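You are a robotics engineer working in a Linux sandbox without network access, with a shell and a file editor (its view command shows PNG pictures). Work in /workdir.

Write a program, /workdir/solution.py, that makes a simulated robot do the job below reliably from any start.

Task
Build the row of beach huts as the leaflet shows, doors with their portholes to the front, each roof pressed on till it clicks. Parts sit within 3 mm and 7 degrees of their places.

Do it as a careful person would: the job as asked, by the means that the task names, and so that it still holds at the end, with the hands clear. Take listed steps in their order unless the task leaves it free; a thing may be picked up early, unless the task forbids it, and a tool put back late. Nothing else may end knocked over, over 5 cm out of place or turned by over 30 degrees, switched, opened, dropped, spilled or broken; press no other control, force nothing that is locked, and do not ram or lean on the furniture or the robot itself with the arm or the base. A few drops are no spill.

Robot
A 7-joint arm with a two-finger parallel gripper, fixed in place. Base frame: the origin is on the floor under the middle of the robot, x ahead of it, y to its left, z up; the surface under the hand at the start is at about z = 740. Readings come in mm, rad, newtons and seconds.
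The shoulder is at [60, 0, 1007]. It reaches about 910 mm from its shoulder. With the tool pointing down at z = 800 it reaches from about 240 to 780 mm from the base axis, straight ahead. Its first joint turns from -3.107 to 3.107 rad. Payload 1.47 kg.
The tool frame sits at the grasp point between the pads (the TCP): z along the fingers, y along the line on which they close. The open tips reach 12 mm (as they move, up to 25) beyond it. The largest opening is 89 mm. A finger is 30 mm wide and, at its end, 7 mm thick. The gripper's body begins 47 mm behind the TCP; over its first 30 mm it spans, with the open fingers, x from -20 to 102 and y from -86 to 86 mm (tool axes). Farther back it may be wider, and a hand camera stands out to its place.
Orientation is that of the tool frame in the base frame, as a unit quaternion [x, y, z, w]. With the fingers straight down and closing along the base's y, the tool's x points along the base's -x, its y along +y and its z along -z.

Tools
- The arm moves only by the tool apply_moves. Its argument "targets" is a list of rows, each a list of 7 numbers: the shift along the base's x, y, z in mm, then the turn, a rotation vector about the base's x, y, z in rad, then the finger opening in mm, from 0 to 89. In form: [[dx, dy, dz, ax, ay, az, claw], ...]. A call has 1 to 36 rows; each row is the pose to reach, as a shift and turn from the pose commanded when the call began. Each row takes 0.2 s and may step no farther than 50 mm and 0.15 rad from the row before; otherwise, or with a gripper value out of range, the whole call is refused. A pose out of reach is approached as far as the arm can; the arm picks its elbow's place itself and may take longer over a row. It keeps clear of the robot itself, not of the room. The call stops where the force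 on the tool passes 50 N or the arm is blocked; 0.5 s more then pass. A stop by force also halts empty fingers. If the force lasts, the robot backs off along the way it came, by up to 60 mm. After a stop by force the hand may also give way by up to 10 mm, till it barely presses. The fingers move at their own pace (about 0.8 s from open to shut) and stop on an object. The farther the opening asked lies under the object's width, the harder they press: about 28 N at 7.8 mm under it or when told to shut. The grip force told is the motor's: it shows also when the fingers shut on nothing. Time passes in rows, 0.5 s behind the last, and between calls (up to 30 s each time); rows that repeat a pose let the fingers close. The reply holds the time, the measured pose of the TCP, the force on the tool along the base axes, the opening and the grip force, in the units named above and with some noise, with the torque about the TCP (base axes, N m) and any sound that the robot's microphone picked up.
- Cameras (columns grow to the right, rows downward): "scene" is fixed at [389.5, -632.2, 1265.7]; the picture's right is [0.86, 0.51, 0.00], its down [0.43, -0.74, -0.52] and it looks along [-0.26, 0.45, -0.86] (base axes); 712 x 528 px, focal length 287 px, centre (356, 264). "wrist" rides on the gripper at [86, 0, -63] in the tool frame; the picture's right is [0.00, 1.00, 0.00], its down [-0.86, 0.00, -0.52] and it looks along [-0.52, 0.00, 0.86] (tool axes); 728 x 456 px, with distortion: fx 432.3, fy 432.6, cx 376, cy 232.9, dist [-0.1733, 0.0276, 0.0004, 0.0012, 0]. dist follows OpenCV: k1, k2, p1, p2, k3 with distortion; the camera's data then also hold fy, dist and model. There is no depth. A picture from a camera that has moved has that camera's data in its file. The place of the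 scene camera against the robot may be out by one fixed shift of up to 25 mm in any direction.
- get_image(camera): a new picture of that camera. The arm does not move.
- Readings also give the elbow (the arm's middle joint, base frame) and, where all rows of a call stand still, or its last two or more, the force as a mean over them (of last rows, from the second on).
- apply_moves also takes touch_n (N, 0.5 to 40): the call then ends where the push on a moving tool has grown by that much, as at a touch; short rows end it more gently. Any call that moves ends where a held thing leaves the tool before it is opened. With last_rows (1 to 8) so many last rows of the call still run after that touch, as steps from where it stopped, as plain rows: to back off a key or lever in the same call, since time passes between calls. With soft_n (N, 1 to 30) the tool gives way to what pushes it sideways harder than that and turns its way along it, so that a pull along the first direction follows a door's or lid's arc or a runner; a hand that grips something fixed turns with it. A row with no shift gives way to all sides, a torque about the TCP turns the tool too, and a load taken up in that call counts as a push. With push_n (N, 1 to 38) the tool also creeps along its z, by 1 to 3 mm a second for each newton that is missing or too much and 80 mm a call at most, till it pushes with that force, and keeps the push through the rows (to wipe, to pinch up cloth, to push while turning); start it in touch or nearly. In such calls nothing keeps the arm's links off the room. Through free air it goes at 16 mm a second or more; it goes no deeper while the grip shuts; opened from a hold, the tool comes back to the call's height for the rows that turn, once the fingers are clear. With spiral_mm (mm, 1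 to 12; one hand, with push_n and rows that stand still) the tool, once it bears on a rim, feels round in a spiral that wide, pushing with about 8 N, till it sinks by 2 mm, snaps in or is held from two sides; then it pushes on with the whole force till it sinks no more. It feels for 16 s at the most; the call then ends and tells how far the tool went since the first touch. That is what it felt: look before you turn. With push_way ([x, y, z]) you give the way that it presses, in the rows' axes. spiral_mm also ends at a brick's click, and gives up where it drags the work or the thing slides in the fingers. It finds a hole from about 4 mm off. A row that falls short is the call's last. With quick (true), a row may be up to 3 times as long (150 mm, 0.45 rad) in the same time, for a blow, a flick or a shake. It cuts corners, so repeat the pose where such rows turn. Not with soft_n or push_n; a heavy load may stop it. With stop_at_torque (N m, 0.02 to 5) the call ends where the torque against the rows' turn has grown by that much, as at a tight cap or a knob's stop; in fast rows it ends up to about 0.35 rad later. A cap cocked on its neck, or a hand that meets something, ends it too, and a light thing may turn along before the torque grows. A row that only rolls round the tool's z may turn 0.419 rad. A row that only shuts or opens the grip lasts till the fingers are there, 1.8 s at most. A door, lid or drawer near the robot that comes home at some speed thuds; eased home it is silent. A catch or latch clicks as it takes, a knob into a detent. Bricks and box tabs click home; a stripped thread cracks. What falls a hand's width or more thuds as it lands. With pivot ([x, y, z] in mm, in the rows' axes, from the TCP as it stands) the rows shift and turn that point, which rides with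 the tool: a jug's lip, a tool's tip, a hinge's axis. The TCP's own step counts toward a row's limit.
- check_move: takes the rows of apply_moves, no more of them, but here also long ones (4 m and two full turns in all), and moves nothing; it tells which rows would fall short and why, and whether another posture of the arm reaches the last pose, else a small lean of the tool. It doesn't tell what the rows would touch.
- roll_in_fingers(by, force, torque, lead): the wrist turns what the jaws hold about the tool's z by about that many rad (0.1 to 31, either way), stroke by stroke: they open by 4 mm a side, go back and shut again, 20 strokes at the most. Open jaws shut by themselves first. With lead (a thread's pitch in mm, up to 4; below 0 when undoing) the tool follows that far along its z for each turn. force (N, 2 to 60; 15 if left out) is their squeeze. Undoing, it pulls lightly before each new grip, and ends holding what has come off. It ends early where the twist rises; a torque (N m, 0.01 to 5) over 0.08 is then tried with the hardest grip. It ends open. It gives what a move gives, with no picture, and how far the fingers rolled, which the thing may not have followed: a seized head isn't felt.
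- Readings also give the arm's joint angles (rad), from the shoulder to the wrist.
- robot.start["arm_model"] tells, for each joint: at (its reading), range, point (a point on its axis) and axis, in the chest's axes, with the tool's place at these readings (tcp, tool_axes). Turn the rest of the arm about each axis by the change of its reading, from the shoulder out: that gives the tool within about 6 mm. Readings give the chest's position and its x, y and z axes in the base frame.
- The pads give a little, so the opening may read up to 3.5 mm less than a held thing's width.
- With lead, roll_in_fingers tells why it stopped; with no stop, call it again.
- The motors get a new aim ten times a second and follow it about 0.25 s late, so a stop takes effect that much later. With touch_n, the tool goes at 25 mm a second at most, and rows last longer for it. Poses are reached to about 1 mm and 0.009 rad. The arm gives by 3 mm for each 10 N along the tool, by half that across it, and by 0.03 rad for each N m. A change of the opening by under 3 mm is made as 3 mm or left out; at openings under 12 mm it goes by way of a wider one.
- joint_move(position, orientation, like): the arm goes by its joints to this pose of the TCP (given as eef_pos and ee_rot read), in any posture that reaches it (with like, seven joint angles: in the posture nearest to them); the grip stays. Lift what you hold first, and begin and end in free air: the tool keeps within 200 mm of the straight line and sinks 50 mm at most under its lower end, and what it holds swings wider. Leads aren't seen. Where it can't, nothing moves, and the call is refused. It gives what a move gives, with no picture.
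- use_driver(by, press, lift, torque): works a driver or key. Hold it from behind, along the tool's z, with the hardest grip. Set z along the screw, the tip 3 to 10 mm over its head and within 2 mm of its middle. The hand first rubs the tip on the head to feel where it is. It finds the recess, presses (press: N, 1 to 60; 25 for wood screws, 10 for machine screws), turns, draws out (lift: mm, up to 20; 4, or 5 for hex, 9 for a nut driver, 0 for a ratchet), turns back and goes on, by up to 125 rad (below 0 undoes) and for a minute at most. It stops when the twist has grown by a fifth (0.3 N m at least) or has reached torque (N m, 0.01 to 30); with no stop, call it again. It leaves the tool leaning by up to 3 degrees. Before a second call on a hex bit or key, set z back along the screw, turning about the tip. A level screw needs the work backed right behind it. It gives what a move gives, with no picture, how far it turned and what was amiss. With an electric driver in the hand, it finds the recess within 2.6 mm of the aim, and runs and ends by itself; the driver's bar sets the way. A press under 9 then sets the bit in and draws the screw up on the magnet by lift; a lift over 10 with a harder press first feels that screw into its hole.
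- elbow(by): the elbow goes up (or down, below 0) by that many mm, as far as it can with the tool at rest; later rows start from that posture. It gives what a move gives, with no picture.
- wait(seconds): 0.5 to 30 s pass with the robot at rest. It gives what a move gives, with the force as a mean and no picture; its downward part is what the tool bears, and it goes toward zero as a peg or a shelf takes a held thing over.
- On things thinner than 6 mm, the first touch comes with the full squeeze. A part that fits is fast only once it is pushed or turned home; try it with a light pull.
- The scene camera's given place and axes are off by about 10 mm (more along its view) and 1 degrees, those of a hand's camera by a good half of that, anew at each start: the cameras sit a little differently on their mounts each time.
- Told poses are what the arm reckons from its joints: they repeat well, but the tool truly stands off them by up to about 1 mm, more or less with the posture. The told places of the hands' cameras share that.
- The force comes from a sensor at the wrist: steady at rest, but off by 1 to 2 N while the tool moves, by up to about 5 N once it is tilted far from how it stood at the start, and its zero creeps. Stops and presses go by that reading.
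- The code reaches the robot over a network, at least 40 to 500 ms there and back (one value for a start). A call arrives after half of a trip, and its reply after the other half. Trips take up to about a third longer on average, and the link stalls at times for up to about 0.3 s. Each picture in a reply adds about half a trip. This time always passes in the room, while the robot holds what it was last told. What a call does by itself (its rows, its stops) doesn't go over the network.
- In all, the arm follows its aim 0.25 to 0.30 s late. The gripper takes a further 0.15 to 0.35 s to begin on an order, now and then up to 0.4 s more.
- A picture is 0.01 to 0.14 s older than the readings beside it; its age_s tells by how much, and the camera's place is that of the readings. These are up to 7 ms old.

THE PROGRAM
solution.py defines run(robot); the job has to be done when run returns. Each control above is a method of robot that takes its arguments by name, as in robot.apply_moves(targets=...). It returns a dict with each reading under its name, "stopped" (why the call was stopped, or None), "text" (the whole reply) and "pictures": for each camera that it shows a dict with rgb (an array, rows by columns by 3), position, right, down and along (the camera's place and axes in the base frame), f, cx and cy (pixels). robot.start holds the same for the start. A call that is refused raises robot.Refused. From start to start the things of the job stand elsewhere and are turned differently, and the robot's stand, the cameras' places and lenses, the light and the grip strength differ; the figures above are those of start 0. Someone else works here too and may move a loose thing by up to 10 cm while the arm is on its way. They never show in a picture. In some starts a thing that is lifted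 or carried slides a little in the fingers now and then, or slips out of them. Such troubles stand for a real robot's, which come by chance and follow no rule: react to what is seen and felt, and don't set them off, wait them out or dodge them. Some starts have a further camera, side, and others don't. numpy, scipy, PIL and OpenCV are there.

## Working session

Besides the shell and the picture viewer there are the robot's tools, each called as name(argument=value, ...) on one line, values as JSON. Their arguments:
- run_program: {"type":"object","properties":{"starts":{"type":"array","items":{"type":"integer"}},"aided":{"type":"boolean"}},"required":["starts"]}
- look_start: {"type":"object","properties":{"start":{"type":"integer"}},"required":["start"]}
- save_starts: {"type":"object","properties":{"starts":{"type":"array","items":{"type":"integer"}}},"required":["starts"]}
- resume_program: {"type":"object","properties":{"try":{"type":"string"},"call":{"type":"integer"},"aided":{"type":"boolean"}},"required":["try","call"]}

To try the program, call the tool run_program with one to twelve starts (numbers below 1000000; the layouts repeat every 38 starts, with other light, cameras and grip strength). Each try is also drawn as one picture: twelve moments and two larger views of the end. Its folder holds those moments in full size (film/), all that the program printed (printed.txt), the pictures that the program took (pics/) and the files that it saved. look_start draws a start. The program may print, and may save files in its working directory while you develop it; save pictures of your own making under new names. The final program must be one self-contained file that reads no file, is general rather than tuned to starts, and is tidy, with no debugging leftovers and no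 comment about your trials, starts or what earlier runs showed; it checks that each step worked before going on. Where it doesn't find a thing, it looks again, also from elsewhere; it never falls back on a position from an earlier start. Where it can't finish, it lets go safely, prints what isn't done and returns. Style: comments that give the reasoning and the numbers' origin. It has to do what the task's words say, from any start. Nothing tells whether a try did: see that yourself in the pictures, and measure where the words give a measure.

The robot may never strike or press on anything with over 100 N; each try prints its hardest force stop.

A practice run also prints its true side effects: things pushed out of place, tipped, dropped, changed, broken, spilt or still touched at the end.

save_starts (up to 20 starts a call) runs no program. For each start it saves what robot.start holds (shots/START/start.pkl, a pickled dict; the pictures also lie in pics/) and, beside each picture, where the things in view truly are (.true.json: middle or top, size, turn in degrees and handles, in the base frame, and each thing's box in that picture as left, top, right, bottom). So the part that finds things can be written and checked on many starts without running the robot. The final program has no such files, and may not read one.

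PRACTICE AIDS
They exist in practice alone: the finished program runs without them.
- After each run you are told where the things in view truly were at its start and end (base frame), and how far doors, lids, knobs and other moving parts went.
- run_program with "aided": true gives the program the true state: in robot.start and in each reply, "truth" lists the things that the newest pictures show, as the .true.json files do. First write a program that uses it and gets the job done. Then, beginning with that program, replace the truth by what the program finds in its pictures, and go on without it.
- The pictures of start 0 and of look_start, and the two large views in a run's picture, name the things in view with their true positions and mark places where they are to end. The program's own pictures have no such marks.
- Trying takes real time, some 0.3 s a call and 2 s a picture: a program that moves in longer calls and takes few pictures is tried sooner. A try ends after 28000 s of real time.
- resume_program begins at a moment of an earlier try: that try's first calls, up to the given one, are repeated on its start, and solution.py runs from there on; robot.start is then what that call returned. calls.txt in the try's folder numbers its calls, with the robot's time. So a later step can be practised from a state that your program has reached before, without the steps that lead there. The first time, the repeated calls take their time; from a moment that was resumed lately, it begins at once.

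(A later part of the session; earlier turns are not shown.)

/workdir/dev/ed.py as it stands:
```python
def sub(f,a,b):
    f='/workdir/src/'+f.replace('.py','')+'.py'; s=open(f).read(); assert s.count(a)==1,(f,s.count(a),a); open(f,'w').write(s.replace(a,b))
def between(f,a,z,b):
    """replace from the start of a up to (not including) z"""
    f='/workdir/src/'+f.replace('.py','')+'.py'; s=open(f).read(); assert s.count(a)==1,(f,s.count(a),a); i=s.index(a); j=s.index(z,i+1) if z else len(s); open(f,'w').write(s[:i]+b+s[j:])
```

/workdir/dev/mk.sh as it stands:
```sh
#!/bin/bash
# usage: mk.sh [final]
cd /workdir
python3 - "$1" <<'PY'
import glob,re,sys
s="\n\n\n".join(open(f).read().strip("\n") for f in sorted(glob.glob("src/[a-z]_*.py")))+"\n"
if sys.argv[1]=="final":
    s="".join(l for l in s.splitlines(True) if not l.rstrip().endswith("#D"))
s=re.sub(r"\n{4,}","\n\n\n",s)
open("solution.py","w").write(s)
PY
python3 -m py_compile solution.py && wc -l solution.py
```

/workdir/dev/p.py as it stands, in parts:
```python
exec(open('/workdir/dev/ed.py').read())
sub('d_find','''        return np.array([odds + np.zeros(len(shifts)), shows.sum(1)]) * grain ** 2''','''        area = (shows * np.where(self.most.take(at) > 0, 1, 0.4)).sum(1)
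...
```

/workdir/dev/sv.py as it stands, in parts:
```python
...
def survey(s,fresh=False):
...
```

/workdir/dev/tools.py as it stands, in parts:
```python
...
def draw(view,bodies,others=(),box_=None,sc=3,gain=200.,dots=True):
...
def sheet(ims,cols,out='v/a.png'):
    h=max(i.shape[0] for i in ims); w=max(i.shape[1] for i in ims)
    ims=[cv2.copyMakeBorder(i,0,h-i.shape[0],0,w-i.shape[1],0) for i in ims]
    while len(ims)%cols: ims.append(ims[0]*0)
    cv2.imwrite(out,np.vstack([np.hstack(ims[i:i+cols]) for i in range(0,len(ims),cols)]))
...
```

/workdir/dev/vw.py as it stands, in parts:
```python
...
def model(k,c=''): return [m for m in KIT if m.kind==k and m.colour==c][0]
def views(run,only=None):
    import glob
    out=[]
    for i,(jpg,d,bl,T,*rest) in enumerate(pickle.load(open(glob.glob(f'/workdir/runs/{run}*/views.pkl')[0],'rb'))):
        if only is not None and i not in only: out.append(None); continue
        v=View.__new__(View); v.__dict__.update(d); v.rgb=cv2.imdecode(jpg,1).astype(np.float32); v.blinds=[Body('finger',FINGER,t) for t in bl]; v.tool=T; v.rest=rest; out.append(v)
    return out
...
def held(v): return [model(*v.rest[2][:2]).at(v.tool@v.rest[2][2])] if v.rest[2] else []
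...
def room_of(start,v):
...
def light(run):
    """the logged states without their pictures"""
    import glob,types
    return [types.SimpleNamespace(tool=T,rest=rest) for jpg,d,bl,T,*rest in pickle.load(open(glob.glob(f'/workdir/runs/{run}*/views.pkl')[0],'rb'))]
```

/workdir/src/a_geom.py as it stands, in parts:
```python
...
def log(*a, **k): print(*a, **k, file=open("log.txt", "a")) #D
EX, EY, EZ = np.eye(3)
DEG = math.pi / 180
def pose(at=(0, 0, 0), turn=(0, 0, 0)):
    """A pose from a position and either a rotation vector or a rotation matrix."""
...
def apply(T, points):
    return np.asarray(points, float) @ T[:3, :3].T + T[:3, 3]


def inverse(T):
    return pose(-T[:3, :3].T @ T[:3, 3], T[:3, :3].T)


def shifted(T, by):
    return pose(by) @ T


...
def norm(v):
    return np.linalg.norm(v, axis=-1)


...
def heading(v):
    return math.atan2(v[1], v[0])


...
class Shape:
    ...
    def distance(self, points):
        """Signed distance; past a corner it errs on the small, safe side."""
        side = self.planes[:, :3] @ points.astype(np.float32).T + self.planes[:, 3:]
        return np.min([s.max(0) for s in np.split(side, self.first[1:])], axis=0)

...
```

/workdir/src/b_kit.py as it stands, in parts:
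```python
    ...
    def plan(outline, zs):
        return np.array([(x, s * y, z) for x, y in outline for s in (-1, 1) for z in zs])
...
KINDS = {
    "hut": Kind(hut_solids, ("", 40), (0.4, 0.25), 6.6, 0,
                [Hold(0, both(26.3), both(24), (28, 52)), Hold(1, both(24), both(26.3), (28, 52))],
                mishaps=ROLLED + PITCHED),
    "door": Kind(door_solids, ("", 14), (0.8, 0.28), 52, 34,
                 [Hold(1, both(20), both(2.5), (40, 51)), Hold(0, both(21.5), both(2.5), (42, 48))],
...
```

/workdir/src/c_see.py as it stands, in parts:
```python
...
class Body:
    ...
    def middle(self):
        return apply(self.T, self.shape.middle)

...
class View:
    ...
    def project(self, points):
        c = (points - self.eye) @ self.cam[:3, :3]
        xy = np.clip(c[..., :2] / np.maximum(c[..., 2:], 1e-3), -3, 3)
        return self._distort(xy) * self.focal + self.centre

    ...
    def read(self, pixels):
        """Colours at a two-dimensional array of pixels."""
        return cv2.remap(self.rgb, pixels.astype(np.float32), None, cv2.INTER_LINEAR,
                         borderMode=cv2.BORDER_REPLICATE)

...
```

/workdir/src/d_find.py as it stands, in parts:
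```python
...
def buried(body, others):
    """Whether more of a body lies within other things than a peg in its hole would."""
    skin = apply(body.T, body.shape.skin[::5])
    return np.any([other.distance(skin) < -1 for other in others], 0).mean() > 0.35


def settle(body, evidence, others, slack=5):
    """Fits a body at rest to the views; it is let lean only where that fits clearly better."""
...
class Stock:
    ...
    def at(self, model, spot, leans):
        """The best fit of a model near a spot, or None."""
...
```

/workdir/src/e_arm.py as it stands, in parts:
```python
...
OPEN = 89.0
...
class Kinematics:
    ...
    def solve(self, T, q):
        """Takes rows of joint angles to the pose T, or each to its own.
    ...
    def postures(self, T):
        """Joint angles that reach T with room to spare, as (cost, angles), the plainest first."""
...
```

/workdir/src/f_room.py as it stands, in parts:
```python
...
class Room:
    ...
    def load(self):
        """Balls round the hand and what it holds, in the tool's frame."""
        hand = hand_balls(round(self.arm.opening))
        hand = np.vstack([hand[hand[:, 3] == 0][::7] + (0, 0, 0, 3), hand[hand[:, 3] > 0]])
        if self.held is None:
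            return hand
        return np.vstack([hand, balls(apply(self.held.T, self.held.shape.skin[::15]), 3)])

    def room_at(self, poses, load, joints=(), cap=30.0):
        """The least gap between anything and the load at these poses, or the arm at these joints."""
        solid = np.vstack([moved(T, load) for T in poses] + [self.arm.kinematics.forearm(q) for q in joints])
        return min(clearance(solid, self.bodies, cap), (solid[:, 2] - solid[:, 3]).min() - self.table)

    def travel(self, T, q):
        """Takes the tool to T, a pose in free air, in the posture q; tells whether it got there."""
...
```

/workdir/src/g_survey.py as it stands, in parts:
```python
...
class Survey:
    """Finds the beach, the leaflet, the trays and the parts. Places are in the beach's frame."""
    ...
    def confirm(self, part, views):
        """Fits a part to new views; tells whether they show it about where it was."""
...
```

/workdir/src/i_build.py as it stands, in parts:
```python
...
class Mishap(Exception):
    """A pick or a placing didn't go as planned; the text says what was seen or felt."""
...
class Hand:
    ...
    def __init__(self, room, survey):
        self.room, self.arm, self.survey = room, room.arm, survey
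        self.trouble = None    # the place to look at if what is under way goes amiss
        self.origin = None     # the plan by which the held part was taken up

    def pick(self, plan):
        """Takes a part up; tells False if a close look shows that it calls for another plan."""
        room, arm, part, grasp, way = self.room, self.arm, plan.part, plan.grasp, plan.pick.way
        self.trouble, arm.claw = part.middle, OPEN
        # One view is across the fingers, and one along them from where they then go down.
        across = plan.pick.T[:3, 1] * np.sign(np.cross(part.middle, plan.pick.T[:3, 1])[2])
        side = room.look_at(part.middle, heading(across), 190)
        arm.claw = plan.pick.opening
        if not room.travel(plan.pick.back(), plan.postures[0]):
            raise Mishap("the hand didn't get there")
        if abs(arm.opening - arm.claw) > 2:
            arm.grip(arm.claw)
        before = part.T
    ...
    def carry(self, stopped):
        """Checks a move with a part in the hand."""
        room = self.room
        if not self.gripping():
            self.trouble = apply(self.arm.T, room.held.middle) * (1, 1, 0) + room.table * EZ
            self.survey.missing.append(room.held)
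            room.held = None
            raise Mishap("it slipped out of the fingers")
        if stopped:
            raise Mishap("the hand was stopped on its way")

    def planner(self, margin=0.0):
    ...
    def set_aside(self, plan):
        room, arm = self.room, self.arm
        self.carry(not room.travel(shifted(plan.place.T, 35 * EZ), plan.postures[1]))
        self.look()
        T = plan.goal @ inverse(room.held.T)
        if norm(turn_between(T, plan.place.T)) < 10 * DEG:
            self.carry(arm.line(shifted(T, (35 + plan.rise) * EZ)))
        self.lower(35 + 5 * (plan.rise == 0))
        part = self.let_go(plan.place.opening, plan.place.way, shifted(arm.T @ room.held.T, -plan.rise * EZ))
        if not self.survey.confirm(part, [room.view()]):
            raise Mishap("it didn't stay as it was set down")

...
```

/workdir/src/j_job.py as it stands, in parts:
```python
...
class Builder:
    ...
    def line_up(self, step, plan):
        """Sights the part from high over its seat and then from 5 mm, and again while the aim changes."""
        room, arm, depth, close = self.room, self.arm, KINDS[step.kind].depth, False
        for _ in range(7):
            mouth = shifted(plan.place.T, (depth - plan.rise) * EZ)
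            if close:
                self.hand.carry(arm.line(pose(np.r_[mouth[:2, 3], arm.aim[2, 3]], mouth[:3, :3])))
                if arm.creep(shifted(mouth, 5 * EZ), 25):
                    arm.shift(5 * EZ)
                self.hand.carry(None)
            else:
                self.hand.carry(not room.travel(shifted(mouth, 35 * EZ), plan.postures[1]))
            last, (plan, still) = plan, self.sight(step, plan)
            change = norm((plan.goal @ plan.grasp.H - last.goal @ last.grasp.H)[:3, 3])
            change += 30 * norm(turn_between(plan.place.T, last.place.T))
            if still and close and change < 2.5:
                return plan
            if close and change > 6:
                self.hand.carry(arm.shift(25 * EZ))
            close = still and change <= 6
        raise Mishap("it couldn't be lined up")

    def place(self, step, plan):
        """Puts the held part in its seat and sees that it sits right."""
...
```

```bash
cd /workdir && cat src/g_survey.py
```

```text
# ----------------------------------------------------------------------------------------
# Taking stock
# ----------------------------------------------------------------------------------------


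def calibrate(views, beach):
    """Fits the camera's place on the hand and the beach's pose to views from all round it.

    The beach's height has been felt and it lies level. Each view may stray by 0.3 mm, since
    the arm's reckoning does. Returns the mount and the share of edges met in each view.
    """
    count = len(views)
    spread = np.r_[20, 20, 0.1, 0.002, 0.002, 0.2, [8] * 3, [0.02] * 3, ([0.3] * 3 + [0.001] * 3) * count]
    total = np.zeros(len(spread))
    for reach in (30, 20, 12, 6, 3, 3):
        outlines, motion = [Outline(view, beach, [], reach) for view in views], []
        for i, (view, outline) in enumerate(zip(views, outlines)):
            own = -outline.motion(view.eye) @ np.kron(np.eye(2), view.cam[:3, :3])
            motion.append(np.hstack([outline.motion(beach.middle), own, np.kron(np.eye(count)[i], own)]))
        step, met = align(outlines, np.vstack(motion), np.diag(spread ** -2.0), -total, reach)
        total += step
        beach.T, mount = nudge(step[:6], beach.middle) @ beach.T, pose(total[6:9], total[9:12])
        for view, stray in zip(views, total[12:].reshape(-1, 6)):
            view.cam = view.told @ mount @ pose(stray[:3], stray[3:])
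    return mount, np.array([m.mean() for m in np.split(met, np.cumsum([o.count for o in outlines])[:-1])])


def read_leaflet(view, sheet):
    """The colours of the huts and of the doors from left to right, or None where they aren't plain.

    Steps 2 and 3 draw them in a falling row each. The eight spots are slid over the sheet till all
    are strongly coloured, which also sets the sheet's own pose right.
    """
    spots = [(round(first + 20.2 * i), round(207.5 - 2.2 * i)) for first in (-77.6, 21.5) for i in range(4)]
    x, z = np.mgrid[-160:165, 175:235]
    tone = view.tone(view.read(view.project(apply(sheet.T @ SHEET, np.dstack([x, 0 * x, z])))))
    hues = unit(PAINT_TONE[[PAINTS.index(c) for c in COLOURS], :2] * (1, 2))
    strength = cv2.blur((tone[..., :2] - np.median(tone[..., :2], (0, 1))) * (1, 2) @ hues.T, (9, 9))
    under = np.array([strength[u + 80:u + 241, v - 195:v - 154] for u, v in spots])
    orders = np.array(list(itertools.permutations(range(4))))
    fits = [row[np.arange(4), :, :, orders].min(1) for row in (under[:4], under[4:])]
    worst = np.minimum(fits[0].max(0), fits[1].max(0))
    u, v = np.unravel_index(worst.argmax(), worst.shape)
    if worst[u, v] < 0.35:
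        return None
    sheet.T = sheet.T @ pose((u - 80, 0, 0))
    return [[COLOURS[c] for c in orders[fit[:, u, v].argmax()]] for fit in fits]



class GiveUp(Exception):
    """The job can't go on; the text says why."""


class Survey:
    """Finds the beach, the leaflet, the trays and the parts. Places are in the beach's frame."""

    BARE = np.array([80, -35, 0])    # bare sand between two sockets, where the beach's height is felt
    # The trays stand on either side of the beach; strays lie round them or farther out.
    NEAR = ((350, 30), (350, -160), (0, -190), (-350, -140), (-350, 30))
    FAR = ((400, 210), (-400, 210), (0, 30), (570, -60), (-570, -60), (200, -340), (-200, -340))

    def __init__(self, room):
        self.room, self.arm = room, room.arm
        self.beach = Body("beach", Shape(beach_solids(), 4))
        self.missing = kit()
        self.turns = itertools.cycle((30, 210, 70, 250))    # no place is seen twice from the same sides

    def look(self, place, turn, distance, lean=0):
        """A view of a place, with the camera turned by so many degrees from facing the leaflet."""
        B = self.room.beach.T
        return self.room.look_at(apply(B, place), heading(B[:3, 1]) + turn * DEG, distance, lean * DEG)

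    def bearings(self):
        """Finds the beach and sets the camera true on it; returns the leaflet's rows of colours."""
        room = self.room
        for room.beach in self._guesses():
            # Until it has been seen, the leaflet is taken for a wall wherever it might stand.
            wall = Shape([("white", apply(SHEET, box(both(320), (0, 2), (0, 300))))], 20)
            room.leaflet = Body("leaflet", wall, room.beach.T @ pose((0, 120, -20)))
            colours = self._read()
            if colours and any(self._gauge(attempt) for attempt in range(3)):
                return colours
        raise GiveUp("the beach and its leaflet weren't found")

    def _guesses(self):
        """Rough poses of the beach: from the start's pictures, then from a look all round."""
        room = self.room

        def locate(views):
            return locate_flat(self.beach, [Evidence(view) for view in views],
                               (300, 0, room.table + 20), 900, 10, np.arange(36) * 10 * DEG)

        pictures = [self.arm.robot.start["pictures"][name] for name in ("scene", "wrist")]
        fits = [locate([View(p, table_tone(p))]) for p in pictures if table_tone(p) is not None]
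        for beach, _ in sorted(fits, key=lambda fit: -fit[1]):
            yield beach
        views = [room.look_at(480 * level(a) + room.table * EZ, a + 1.2, 520) for a in np.arange(-3, 4) * 0.55]
        if any(views):
            yield locate([view for view in views if view])[0]

    def _read(self):
        room = self.room
        for turn in (20, -20):
            B, wide = room.beach.T, self.look((0, 90, 40), turn, 400, 15)
            if not wide:
                continue
            T = locate_sheet([Evidence(wide)], B @ pose((0, 190, -20)), heading(B[:3, 0]))
            sheet = Body("leaflet", Shape(sheet_solids(), 6), T)
            room.leaflet = Body("leaflet", Shape(easel_solids(), 20), T)
            close = room.look_at(apply(T @ SHEET, 170 * EZ), heading(T[:3, 1]) - 0.75 * turn * DEG, 270, 25 * DEG)
            if not close:
                continue
            # Reading sets the sheet right sideways; its outline, fitted before and after, does the rest.
            for _ in range(2):
                refine(sheet, [wide, close], spread=(15, 15, 4, 0.02, 0.02, 0.1), reaches=(30, 16, 8, 4, 3))
                colours = read_leaflet(close, sheet)
            if colours:
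                room.leaflet.T = sheet.T
                return colours
        return None

    def fit_beach(self, views, slack, others=()):
        """Fits the beach, with what is built on it, within about slack mm.

        Returns the share of edges met and the pose. The long edges fit wherever the beach stands
        along them, so those along it and those across it are counted apart, and the worse is told.
        """
        beach, *built = (body.at(body.T) for body in (self.room.beach, *self.room.built))
        refine(beach, views, others, (slack, slack, 0.3, 1e-4, 1e-4, slack / 150), (4 * slack, 2 * slack, 4, 3),
               beach.T[:3, :3], built)
        motion, met = beach.edges
        weight = np.minimum(abs(motion[:, :2]), 1.5)
        return (met @ weight / (weight.sum(0) + 1)).min(), pose(beach.T[:3, 3], heading(beach.T[:3, 0]) * EZ)

    def find_beach(self, views):
        """Finds the beach in these views within 130 mm of where it was; tells whether it did."""
        room, old = self.room, self.room.beach.T
        room.move_beach(locate_flat(self.beach, [Evidence(view) for view in views], old[:3, 3], 130, 4,
                                    heading(old[:3, 0]) + np.arange(-45, 46, 3) * DEG)[0].T)
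        met, T = self.fit_beach(views, 6)
        room.move_beach(T)
        log(f"    find beach {met:.2f}", (T - old)[:3, 3].round(1)) #D
        return met > 0.2

    def _gauge(self, attempt):
        """Feels the beach's height, then fits the camera's mount; tells whether all views agree."""
        room, arm = self.room, self.arm
        view = self.look((0, -10, 0), -25 + 40 * attempt, 240 + 50 * attempt)
        if not view:
            return False
        self.find_beach([view])
        felt = self._feel()
        views = [self.look((x, -10, 0), turn, 200)
                 for x, turn in ((-60, -50), (-60, -110), (0, 180), (60, 110), (60, 40))]
        views = [view for view in views if view]
        if felt is None or len(views) < 3:
            return False
        self.find_beach(views)
        if norm(apply(inverse(room.beach.T), felt) - self.BARE) > 15:
            return False    # it was moved meanwhile, so the fingers may have met something else
        room.beach.T = pose(np.r_[room.beach.T[:2, 3], felt[2]], heading(room.beach.T[:3, 0]) * EZ)
        mount, met = calibrate(views, room.beach)
        log("gauge", felt, mount[:3, 3], met) #D
        if met.min() < 0.3:
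            return False
        arm.mount, room.table = mount, felt[2] - 20
        balances = [view.own_balance for view in views if view.own_balance is not None]
        room.balance = np.median(balances or [room.balance], 0)
        return True

    def _feel(self):
        """The point at which the finger tips touch the bare sand, or None."""
        room, arm, B = self.room, self.arm, self.room.beach.T
        arm.grip(14)
        above = apply(B, self.BARE) + (tip_reach(14) + 16) * EZ
        for turn in (0, math.pi):
            T = pose(above, pointing_down(heading(B[:3, 0]) + turn))
            postures = arm.kinematics.postures(T)
            if postures and room.travel(shifted(T, 50 * EZ), postures[0][1]):
                touched = arm.creep(T, 25) or arm.creep(shifted(T, -30 * EZ))
                felt = apply(arm.T, tip_reach(arm.opening) * EZ)
                arm.claw = OPEN
                arm.line(shifted(T, 50 * EZ))
                return felt if touched else None
        return None

    def views_of(self, place, distance=330, height=-10):
        """Three views of a place, from all round."""
        first = next(self.turns)
        views = [self.look((*place, height), first + a, distance) for a in (0, 120, 240)]
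        return [view for view in views if view]

    def take_stock(self):
        """Finds the trays and every part."""
        room, B = self.room, self.room.beach.T
        views = [view for place in self.NEAR for view in self.views_of(place)]
        room.trays = []
        for side in (1, -1):
            centre = apply(B, (330 * side, -70, -12))
            facing = [view for view in views if view.within(view.project(centre), 30)]
            evidence = [Evidence(view) for view in facing]
            fits = [locate_flat(Body("tray", Shape(tray_solids() + racks, 5)), evidence, centre, 150, 4,
                                heading(B[:3, 0]) + np.arange(-30, 31, 3) * DEG) for racks in ([], rack_solids())]
            tray = max(fits, key=lambda fit: fit[1])[0]
            refine(tray, facing, spread=(5, 5, 0.1, 0.0005, 0.0005, 0.05), reaches=(24, 12, 6, 3))
            log("tray", [f[1] for f in fits]) #D
            room.trays.append(tray)
        self._pick_out(views, (0, -70), (600, 300), False)
        self.search(self.FAR)

    def search(self, places):
        """Looks for the missing parts at one place after the other, till none is missing."""
        for place in places:
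            if self.missing:
                self._pick_out(self.views_of(place, 290), place, (200, 200), True)

    def _pick_out(self, views, place, half, fallen):
        """Finds missing parts within half (mm) of a place; fallen ones may lie anyhow, also on the model."""
        room = self.room
        if len(views) < 2:
            return
        aloft = bool(fallen and room.built and (abs(np.array(place)) < (300, 200)).all())
        stock = Stock(views, room.bodies, room.beach.T @ pose((*place, 0)), half, room.table, aloft)
        for model in sorted(self.missing, key=lambda m: list(KINDS).index(m.kind)):
            kind = KINDS[model.kind]
            part = stock.find(model, kind.rests + kind.mishaps * fallen)
            if part and not convincing(part): log("    doubtful", part, apply(inverse(room.beach.T), part.middle).round(), round(part.likeness, 1), round(part.met, 2)) #D
            # A doubtful fit is put to the test of closer views.
            if part and (convincing(part) or fallen and self.confirm(part, self.around(part.middle, 210))):
                stock.take(part)
                self.missing.remove(model)
                room.loose.append(part)
                room.ground(part)
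                log("found", part, apply(inverse(room.beach.T), part.middle).round(), round(math.acos(min(1, part.T[2, 2])) / DEG), round(part.likeness, 1), round(part.met, 2)) if fallen else None #D
        log("missing", *self.missing) #D

    def confirm(self, part, views):
        """Fits a part to new views; tells whether they show it about where it was."""
        if not views:
            return False
        others = [body for body in self.room.bodies if body is not part]
        seen = settle(part, [Evidence(view, others) for view in views], others, 3)
        log("    seen", part, (seen.middle - part.middle).round(1), (turn_between(part.T, seen.T) / DEG).round(1), f"{seen.likeness:.1f} {seen.met:.2f}") #D
        if convincing(seen):
            part.T = seen.T
            self.room.ground(part)
        return convincing(seen)

    def shows(self, part, views):
        """Tells whether these views show a built part at its place, give or take its play."""
        others, seen = [body for body in self.room.bodies if body is not part], part.at(part.T)
        views = [view for view in views if view.within(view.project(part.middle), 20)]
        met = refine(seen, views, others, (0.7, 0.7, 0.5, 0.01, 0.01, 0.02), (4, 3))
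        if views: judge(seen, [Evidence(view, others) for view in views], met); log("    shows", part, len(views), (seen.middle - part.middle).round(1), f"{seen.likeness:.1f} {seen.met:.2f}") #D
        return bool(views) and convincing(judge(seen, [Evidence(view, others) for view in views], met))

    def check_beach(self, views, others=()):
        """Tells whether new views show the beach about where it was; if not, it is found again."""
        room = self.room
        met, T = self.fit_beach(views, 2, others)
        if met < 0.3:    # a true fit meets 0.25 to 0.5 of the edges, a false one under 0.18
            met, T = max((met, T), self.fit_beach(views, 6, others), key=lambda fit: fit[0])
        log("    beach", (T - room.beach.T)[:3, 3].round(1), f"{met:.2f}") #D
        if met > 0.2:
            room.move_beach(T)
            return True
        for _ in range(3):
            # The camera aims high of the beach, since what is held hides the picture's lower half.
            views, old = self.views_of((0, 0), 330, 130), room.beach.T
            if views and self.find_beach(views):
                return False
            room.move_beach(old)
        raise GiveUp("the beach wasn't found again")

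    def around(self, point, distance=290):
        """Three views of a point of the room, from all round."""
        x, y, z = apply(inverse(self.room.beach.T), point)
        return self.views_of((x, y), distance, z)

    def forget(self, part):
        self.room.loose.remove(part)
        self.missing.append(part)

    def review(self, point):
        """Takes stock anew round a point where something went amiss, and farther off if need be."""
        room = self.room
        place, views = apply(inverse(room.beach.T), point)[:2], self.around(point)
        if views and (abs(place) < (230, 160)).all():
            self.check_beach(views, room.loose)
        for part in [part for part in room.loose if norm(part.middle - point) < 130]:
            if not self.confirm(part, views):
                self.forget(part)
        if self.missing:
            self._pick_out(views, place, (200, 200), True)
        self.search([place + 130 * level(a)[:2] for a in (0.8, 2.4, 3.9, 5.5)])
        self.search(sorted(self.NEAR + self.FAR, key=lambda other: norm(other - place)))
```

```bash
cd /workdir && sed -n 95,293p src/d_find.py
```

```text
    """The log odds of a paint on a grid of points, summed over the views, and how many show each."""
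    return (sum(cv2.remap(e.of(paint), p, None, cv2.INTER_LINEAR) for e, p in zip(evidence, pixels)),
            sum(cv2.remap(e.clear, p, None, cv2.INTER_NEAREST) for e, p in zip(evidence, pixels)))


def grid(half, cell):
    xs, ys = (np.arange(-round(h / cell), round(h / cell) + 1) * float(cell) for h in half)
    return box(xs, ys, [0]).reshape(len(xs), -1, 3)


def locate_flat(model, evidence, centre, reach, cell, yaws):
    """Where a flat thing lies on the table, roughly: its plan is slid over the views' colours."""
    shape, rim = model.shape, 30    # mm of green table all round tell it from the wooden floor
    ground, spots = grid((reach, reach), cell) + centre, grid((shape.radius + rim,) * 2, cell)
    _, face = shape.cast(1e4 * EZ, unit(spots.reshape(-1, 3) - 1e4 * EZ))
    plan = np.where(face < 0, -1, shape.paint[face]).reshape(spots.shape[:2])
    near = cv2.dilate((plan >= 0).astype(np.uint8), np.ones((2 * round(rim / cell) + 1,) * 2)) > 0
    plan[near & (plan < 0)] = PAINTS.index("table")
    odds, pixels = {}, [e.pixels(ground) for e in evidence]
    for paint in np.unique(plan[plan >= 0]):
        total, count = seen_from_above(evidence, paint, pixels)
        odds[paint] = total / np.maximum(count, 1)
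    best = (-np.inf, None)
    for yaw in yaws:
        spin = cv2.getRotationMatrix2D(((len(plan) - 1) / 2,) * 2, yaw / DEG, 1)
        score = sum(cv2.filter2D(o, -1, cv2.warpAffine((plan == p).astype(np.float32), spin, plan.shape),
                                 borderType=cv2.BORDER_CONSTANT) for p, o in odds.items())
        if score.max() > best[0]:
            best = score.max(), pose(ground.reshape(-1, 3)[score.argmax()], yaw * EZ)
    return model.at(best[1]), best[0] / (plan >= 0).sum()


def judge(body, evidence, met):
    """Notes on a body how well it explains the views; its merit weighs colours and edges together."""
    odds, area = sum(e.score(body, np.zeros((1, 3)), body.shape.radius / 16)[:, 0] for e in evidence)
    body.likeness, body.met = odds / max(area, 1), met
    body.merit = max(odds + 0.5 * area, 0) * met / len(evidence)
    return body


def convincing(body, leeway=0.0):
    likeness, met = KINDS[body.kind].proof
    return body.likeness > likeness - 3 * leeway and body.met > met * (1 - leeway)


def buried(body, others):
    """Whether more of a body lies within other things than a peg in its hole would."""
    skin = apply(body.T, body.shape.skin[::5])
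    return np.any([other.distance(skin) < -1 for other in others], 0).mean() > 0.35


def settle(body, evidence, others, slack=5):
    """Fits a body at rest to the views; it is let lean only where that fits clearly better."""
    views, level_body = [e.view for e in evidence], body.at(body.T)
    sink = 3 if len(views) > 1 else 0.2    # one view hardly tells the distance
    met = refine(level_body, views, others, (slack, slack, sink, 0.002, 0.002, 0.3), (8, 5, 3))
    leaning = body.at(level_body.T)
    lean_met = refine(leaning, views, others, (3, 3, sink, 0.3, 0.3, 0.2), (8, 5, 3, 3))
    if lean_met > 1.08 * met and (leaning.T[:3, :3] @ level_body.T[2, :3])[2] < math.cos(2.5 * DEG):
        level_body, met = leaning, lean_met
    fits = [judge(level_body, evidence, met)]
    if body.kind == "door":    # its outline is the same either way round; only the porthole's colours tell
        fits.append(judge(body.at(level_body.T @ pose(turn=math.pi * EZ)), evidence, met))
    return max(fits, key=lambda fit: fit.likeness)


def sweep(model, turns, near, evidence, floors, span):
    """For each turn of a model, the place near a point where its colours fit best; the best first."""
    shape, steps = model.shape, np.linspace(-span, span, 11)
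    shifts, tried = box(steps, steps, np.array(floors) - floors[0]), []
    for R in turns:
        at = np.r_[near[:2] - (R @ shape.middle)[:2], floors[0] - (shape.all @ R[2]).min()]
        body = model.at(pose(at, R))
        score = sum(e.score(body, shifts, shape.radius / 11)[0] for e in evidence)
        tried.append((score.max(), body.at(shifted(body.T, shifts[score.argmax()]))))
    return [body for _, body in sorted(tried, key=lambda t: -t[0])]


def locate_sheet(evidence, near, yaw):
    """The easel's pose. Walls are white too, so the green table before the sheet is matched with it."""
    model = Body("leaflet", Shape(sheet_solids() + [("table", box(both(260), (-50, 0), (0, 0.05)))], 20), near)
    for span, fan in ((150, 30), (50, 12), (20, 5)):
        turns = [pose(turn=(yaw + a * DEG) * EZ)[:3, :3] for a in np.linspace(-fan, fan, 7)]
        model = sweep(model, turns, model.middle, evidence, [near[2, 3]], span)[0]
        yaw = heading(model.T[:3, 0])
    return model.T


def rest_turns(kind, leans):
    """A part's rotations in each of these leans, at every 15 degrees about the vertical."""
    turns = []
    for lean in leans:
        folds = KINDS[kind].folds if lean == UPRIGHT else 1
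        yaws = np.linspace(0, 360 / folds, 24 // folds, endpoint=False)
        turns += [(pose(turn=yaw * DEG * EZ) @ pose(turn=np.array(lean) * DEG))[:3, :3] for yaw in yaws]
    return turns


class Stock:
    """Finds parts in a patch of the table, one after the other, from views of it."""

    CELL = 3

    def __init__(self, views, known, patch, half, table, aloft=False):
        """aloft: parts are looked for on top of the huts as well."""
        self.known, self.table, self.barren = list(known), table, []
        self.heights = table + np.array([8, 17, 26, 37, 50] + [65, 80, 95] * aloft)
        self.evidence = [Evidence(view, known) for view in views]
        self.ground = apply(patch, grid(half, self.CELL)) * (1, 1, 0)
        self.layers = [[e.pixels(self.ground + z * EZ) for e in self.evidence] for z in self.heights]
        self.top = self._table_top()
        for e in self.evidence:
            # Beyond the table's edge any colour may show, so it proves nothing there.
            floor = e.view.eye + e.rays * (table - e.view.eye[2]) / np.minimum(e.rays[:, 2:], -0.01)
            cells = (apply(inverse(patch), floor)[:, 1::-1] + half[::-1]) / self.CELL
            inside = cv2.remap(self.top, cells.reshape(*e.depth.shape, 2).astype(np.float32), None,
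                               cv2.INTER_NEAREST)
            e.most, e.odds = np.where(inside, np.float32(3), np.float32(0)), {}

    def _table_top(self):
        """The cells within the outline of the green top and the things on it."""
        pixels = [e.pixels(self.ground + self.table * EZ) for e in self.evidence]
        green = [np.float32(misfit(e.tone, PAINTS.index("table")) < 12) * e.clear for e in self.evidence]
        votes = sum(cv2.remap(g, p, None, cv2.INTER_NEAREST) for g, p in zip(green, pixels))
        shown = seen_from_above(self.evidence, 0, pixels)[1]
        top = cv2.erode((votes > 0.5 * shown).astype(np.uint8), np.ones((5, 5)))
        for body in self.known:
            top |= body.distance(self.ground.reshape(-1, 3) + (self.table + 4) * EZ).reshape(top.shape) < -3
        if top.any():
            cv2.fillConvexPoly(top, cv2.convexHull(cv2.findNonZero(top)), 1)
        return top

    def spots(self, paint, width, count):
        """The places where most views agree on a patch of that paint."""
        votes = []
        for pixels in self.layers:
            total, shown = seen_from_above(self.evidence, PAINTS.index(paint), pixels)
            votes.append(cv2.GaussianBlur(np.maximum(total, 0) / np.maximum(shown, 3), (0, 0), width / 3 / self.CELL))
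        heights = np.maximum(self.heights[np.argmax(votes, 0)], self.table + 25)
        votes, spots = np.max(votes, 0) * cv2.dilate(self.top, np.ones((9, 9))), []
        for _ in range(count):
            if votes.max() < 0.08:
                break
            spots.append(self.ground.reshape(-1, 3)[votes.argmax()] + heights.flat[votes.argmax()] * EZ)
            votes[norm((self.ground - spots[-1])[..., :2]) < 10 + 0.7 * width] = 0
        return spots

    def facing(self, point, count=4):
        """The views that show a point best."""
        def badness(e):
            pixel = e.pixels(point)
            if not e.view.within(2 * pixel, 12) or not e.clear[int(pixel[1]), int(pixel[0])]:
                return np.inf
            far = norm(point - e.view.eye)
            return far + 150 * (e.depth[int(pixel[1]), int(pixel[0])] < far - 10)
        return [e for e in sorted(self.evidence, key=badness)[:count] if badness(e) < np.inf]

    def at(self, model, spot, leans):
        """The best fit of a model near a spot, or None."""
        evidence = self.facing(spot)
        if len(evidence) < 2:
            return None
        others = [b for b in self.known if norm(b.middle - spot) < 120 + b.shape.radius]
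        # What a part may lie on: the table, a tray, the beach or a rack; a hut, or between two roofs.
        floors = self.table + np.array([0, 9, 20] + [64, 72, 80] * int(spot[2] > self.table + 55))
        turns, fits = rest_turns(model.kind, leans), []
        # The patch of paint needn't be the part's middle, so a second sweep is made round the first fit.
        for _ in range(2):
            tries = sweep(model, turns, spot, evidence, floors, 6 + 0.3 * model.shape.radius)
            upright = [b for b in tries if b.T[2, 2] > 0.99][:1]
            tries = list(itertools.islice((b for b in tries if not buried(b, others)), 4))
            tries += [b for b in upright if b not in tries]
            fits += [b for b in (settle(body, evidence, others) for body in tries) if not buried(b, others)]
            best = max(fits, key=lambda b: b.merit, default=None)
            if best is None or best.met < 0.15:
                break
            spot = best.middle
        return best

    def find(self, model, leans):
        """The part, posed, at the first likely spot where it fits; else the best doubtful fit, or None."""
        (paint, width), doubtful = KINDS[model.kind].key, []
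        for spot in self.spots(paint or model.colour, width, 8):
            if any(shape is model.shape and norm(spot - other) < 5 for shape, other in self.barren):
                continue
            body = self.at(model, spot, leans)
            if body and convincing(body):
                return body
            if body and convincing(body, 0.25):
                doubtful.append(body)
            self.barren.append((model.shape, spot))
        return max(doubtful, key=lambda body: body.merit, default=None)

    def take(self, body):
        self.known.append(body)
        for e in self.evidence:
            e.explain(body)
```

```bash
cd /workdir && export OMP_NUM_THREADS=1 OPENBLAS_NUM_THREADS=1 && python3 - <<'PY'
exec(open('/workdir/dev/ed.py').read())
sub('d_find','''def buried(body, others):
    """Whether more of a body lies within other things than a peg in its hole would."""
    skin = apply(body.T, body.shape.skin[::5])
    return np.any([other.distance(skin) < -1 for other in others], 0).mean() > 0.35
''','''def buried(body, others, share=0.35):
    """Whether more than that share of a body lies within other things, as a peg in its hole may."""
    skin = apply(body.T, body.shape.skin[::5])
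    return np.any([other.distance(skin) < -1 for other in others], 0).mean() > share
''')
sub('d_find','''            fits += [b for b in (settle(body, evidence, others) for body in tries) if not buried(b, others)]
''','''            # A hut's white stripes look like a lying finial, but that would lie within the wall.
            fits += [b for b in (settle(body, evidence, others) for body in tries)
                     if not buried(b, others) and (b.T[2, 2] > 0.9 or not buried(b, huts, 0.08))]
''')
sub('d_find','''        # What a part may lie on''','''        huts = [b for b in others if b.kind == "hut"]
        # What a part may lie on''')
sub('i_build','''        self.origin = None     # the plan by which the held part was taken up
''','''        self.origin = None     # the plan by which the held part was taken up
        self.seat = None       # the pose in which it is to sit, once it is on its way there
''')
sub('i_build','''        self.trouble, arm.claw = part.middle, OPEN
''','''        self.trouble, self.seat, arm.claw = part.middle, None, OPEN
''')
sub('i_build','''            self.trouble = apply(self.arm.T, room.held.middle) * (1, 1, 0) + room.table * EZ
            self.survey.missing.append(room.held)
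            room.held = None
            raise Mishap("it slipped out of the fingers")
        if stopped:
            raise Mishap("the hand was stopped on its way")
''','''            part, room.held = room.held.at(self.arm.T @ room.held.T), None
            # Over its seat it may have dropped in, so that is where it is looked for first.
            if self.seat is not None and norm((part.T - self.seat)[:2, 3]) < 20:
                room.loose.append(part.at(self.seat))
                self.trouble = room.loose[-1].middle
            else:
                self.survey.missing.append(part)
                self.trouble = np.r_[part.middle[:2], room.table]
            raise Mishap("it slipped out of the fingers")
        if stopped:
            raise Mishap("the hand was stopped on its way")

    def bring(self, T, q):
        """Carries the held part to T round the front of the huts, since what falls among them is hard to get at."""
        room, B = self.room, self.room.beach.T
        way = np.linspace(*(apply(inverse(B) @ P, room.held.middle) for P in (self.arm.T, T)), 30)
        over = way[(abs(way[:, :2] - (0, 40)) < (150, 40)).all(1)]
        if room.built and len(over) and norm((over[-1] - over[0])[:2]) > 60:
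            for lift in (0, 50):
                via = shifted(T, B[:3, :3] @ (over[-1, 0] - way[-1, 0], -35 - way[-1, 1], lift))
                joints, margin = self.arm.kinematics.solve(via, [q])
                if margin[0] > 0.15 and room.room_at([via], room.load(), joints) > 20:
                    log("    round the front") #D
                    self.carry(not room.travel(via, joints[0]))
                    break
        self.carry(not room.travel(T, q))
''')
sub('i_build','''        self.carry(not room.travel(shifted(plan.place.T, 35 * EZ), plan.postures[1]))
''','''        self.bring(shifted(plan.place.T, 35 * EZ), plan.postures[1])
''')
sub('j_job','''                self.hand.carry(not room.travel(shifted(mouth, 35 * EZ), plan.postures[1]))
''','''                self.hand.bring(shifted(mouth, 35 * EZ), plan.postures[1])
''')
sub('j_job','''        room, arm, depth, close = self.room, self.arm, KINDS[step.kind].depth, False
        for _ in range(7):
            mouth = shifted(plan.place.T, (depth - plan.rise) * EZ)
''','''        arm, depth, close = self.arm, KINDS[step.kind].depth, False
        for _ in range(7):
            self.hand.seat, mouth = plan.goal, shifted(plan.place.T, (depth - plan.rise) * EZ)
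''')
PY
sh dev/mk.sh
cat > /tmp/t.py <<'PY'
exec(open('/workdir/dev/vw.py').read())
import glob
def check(run,start,idx,model_):
    V=views(run,idx); vs=[V[i] for i in idx]; room=room_of(start,vs[0])
    room.loose=[b for b in room.loose if b.kind!='finial']
    return room,vs
L=light('028_start131'); print([(i,l.rest[0]) for i,l in enumerate(L)][104:116])
room,vs=check('028_start131',131,[106,107,108],None)
roof=[b for b in room.built if b.kind=='roof']; B=room.beach.T
roof=max(roof,key=lambda b:apply(inverse(B),b.middle)[0])
f=model('finial').at(roof.T@pose((0,0,22)))
s=Survey(room); print(s.confirm(f,vs))
for z in [(137,47,5),(123,61,18)]:
    for yaw in (0,90):
        b=model('finial').at(B@pose((0,0,0),yaw*DEG*EZ)@pose(turn=90*DEG*EX)); b.T=shifted(b.T,apply(B,z)-b.middle)
        skin=apply(b.T,b.shape.skin[::5]); print(z,yaw,np.any([o.distance(skin)<-1 for o in room.built if o.kind=='hut'],0).mean())
print(buried(f,[]))
PY
python3 /tmp/t.py
```

```text
2426 solution.py
[(104, 484), (105, 487), (106, 497), (107, 499), (108, 502), (109, 504), (110, 506), (111, 508), (112, 510), (113, 513), (114, 515), (115, 517)]
    seen finial [ 1.1 -0.4  1.4] [ 0.  0. -2.] 0.4 0.47
True
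(137, 47, 5) 0 0.14754098360655737
(137, 47, 5) 90 0.04918032786885246
(123, 61, 18) 0 0.09836065573770492
(123, 61, 18) 90 0.22950819672131148
False
```

```bash
cd /workdir && export OMP_NUM_THREADS=1 OPENBLAS_NUM_THREADS=1 && cat > /tmp/t.py <<'PY'
exec(open('/workdir/dev/vw.py').read())
for run,start in (('028_start131',131),('026_start143',143)):
    L=light(run); last=None
    for i,l in enumerate(L):
        B=[T for k,c,T in l.rest[1] if k=='beach']
        if not B: continue
        for k,c,T in l.rest[1]:
            if k=='finial':
                b=model(k).at(T); p=apply(inverse(B[0]),b.middle)
                if abs(p[0])<150 and abs(p[1])<75 and p[2]<40 and (last is None or norm(p-last)>3):
                    last=p; room=room_of(start,l); huts=[o for o in room.built if o.kind=='hut']
                    skin=apply(b.T,b.shape.skin[::5]); d=np.min([o.distance(skin) for o in huts],0)
                    print(run,i,p,T[:3,2]@B[0][:3,:3],(d<-1).mean(),(d<0).mean(),d.min())
PY
python3 /tmp/t.py
```

```text
026_start143 100 [-74.43  24.99   4.94] [-0.09  1.    0.  ] 0.0 0.0 3.931221
026_start143 199 [123.47  60.63  17.52] [-0.  0.  1.] 0.18032786885245902 0.29508196721311475 -1.9180222
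```

```bash
cd /workdir && export OMP_NUM_THREADS=1 OPENBLAS_NUM_THREADS=1 && cp src_bak27/d_find.py src/d_find.py && python3 - <<'PY'
exec(open('/workdir/dev/ed.py').read())
sub('d_find','''    """Whether more of a body lies within other things than a peg in its hole would."""
    skin =''','''    """Whether more of a body lies within other things than a peg in its hole would."""
    # A hut's white stripes look like a small white part, but that would lie within the hut's outline.
    if body.kind in ("finial", "gull") and any(
            (abs(apply(inverse(hut.T), body.middle) - 26 * EZ) < 28).all() for hut in others if hut.kind == "hut"):
        return True
    skin =''')
PY
sh dev/mk.sh; grep -n "left the tool" runs/026_start143/log.txt; sed -n '/^4[0-9][0-9]/p' runs/026_start143/calls.txt | cut -c1-150 | sed -n 45,75p
cat > /tmp/t.py <<'PY'
exec(open('/workdir/dev/vw.py').read())
idx=[97,98,99,100]
V=views('026_start143',idx)
room=room_of(143,V[100]); f=[b for b in room.loose+room.built if b.kind=='finial' and abs(apply(inverse(room.beach.T),b.middle)[2]-5)<3 and abs(apply(inverse(room.beach.T),b.middle)[0]+74)<5][0]
print(room.beach.T[:3,3],heading(room.beach.T[:3,0])/DEG)
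ims=[]
for i in idx:
    c=V[i].project(f.middle).astype(int); ims.append(draw(V[i],[f],box_=(max(c[0]-70,0),max(c[1]-60,0),min(c[0]+70,728),min(c[1]+60,456)),sc=2.5))
sheet(ims,4)
PY
python3 /tmp/t.py
```

```text
2427 solution.py
164:    ! stopped in row 14: the held thing left the tool; the commanded pose is now the measured one ['heard: thud'] [-0.9 -0.3  0.4] 4.4 380
250:    ! stopped in row 8: the held thing left the tool; the commanded pose is now the measured one [] [-0.3 -0.2  0.6] 24.0 700
299:    ! stopped in row 3: the held thing left the tool; the commanded pose is now the measured one [] [ 0.3 -0.1  0.1] 51.6 821
444 1036.8 s apply_moves
445 1038.5 s apply_moves
446 1040.2 s apply_moves
447 1041.5 s apply_moves
448 1045.9 s apply_moves
449 1046.1 s get_image
450 1047.9 s apply_moves
451 1050.1 s apply_moves
452 1050.3 s get_image
453 1052.1 s apply_moves
454 1055.2 s apply_moves
455 1056.6 s apply_moves
456 1059.4 s apply_moves
457 1060.7 s apply_moves
458 1064.0 s apply_moves
459 1065.2 s apply_moves
460 1067.1 s apply_moves
461 1068.4 s apply_moves
462 1070.3 s apply_moves
463 1071.9 s apply_moves
464 1073.2 s apply_moves
465 1073.4 s get_image
466 1098.9 s apply_moves
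467 1099.1 s get_image
468 1103.5 s apply_moves
469 1103.7 s get_image
470 1105.3 s apply_moves
471 1107.9 s apply_moves
472 1109.2 s apply_moves
473 1110.9 s apply_moves
474 1112.6 s apply_moves
[ 451.38 -318.19  760.98] -132.8976121261585
```

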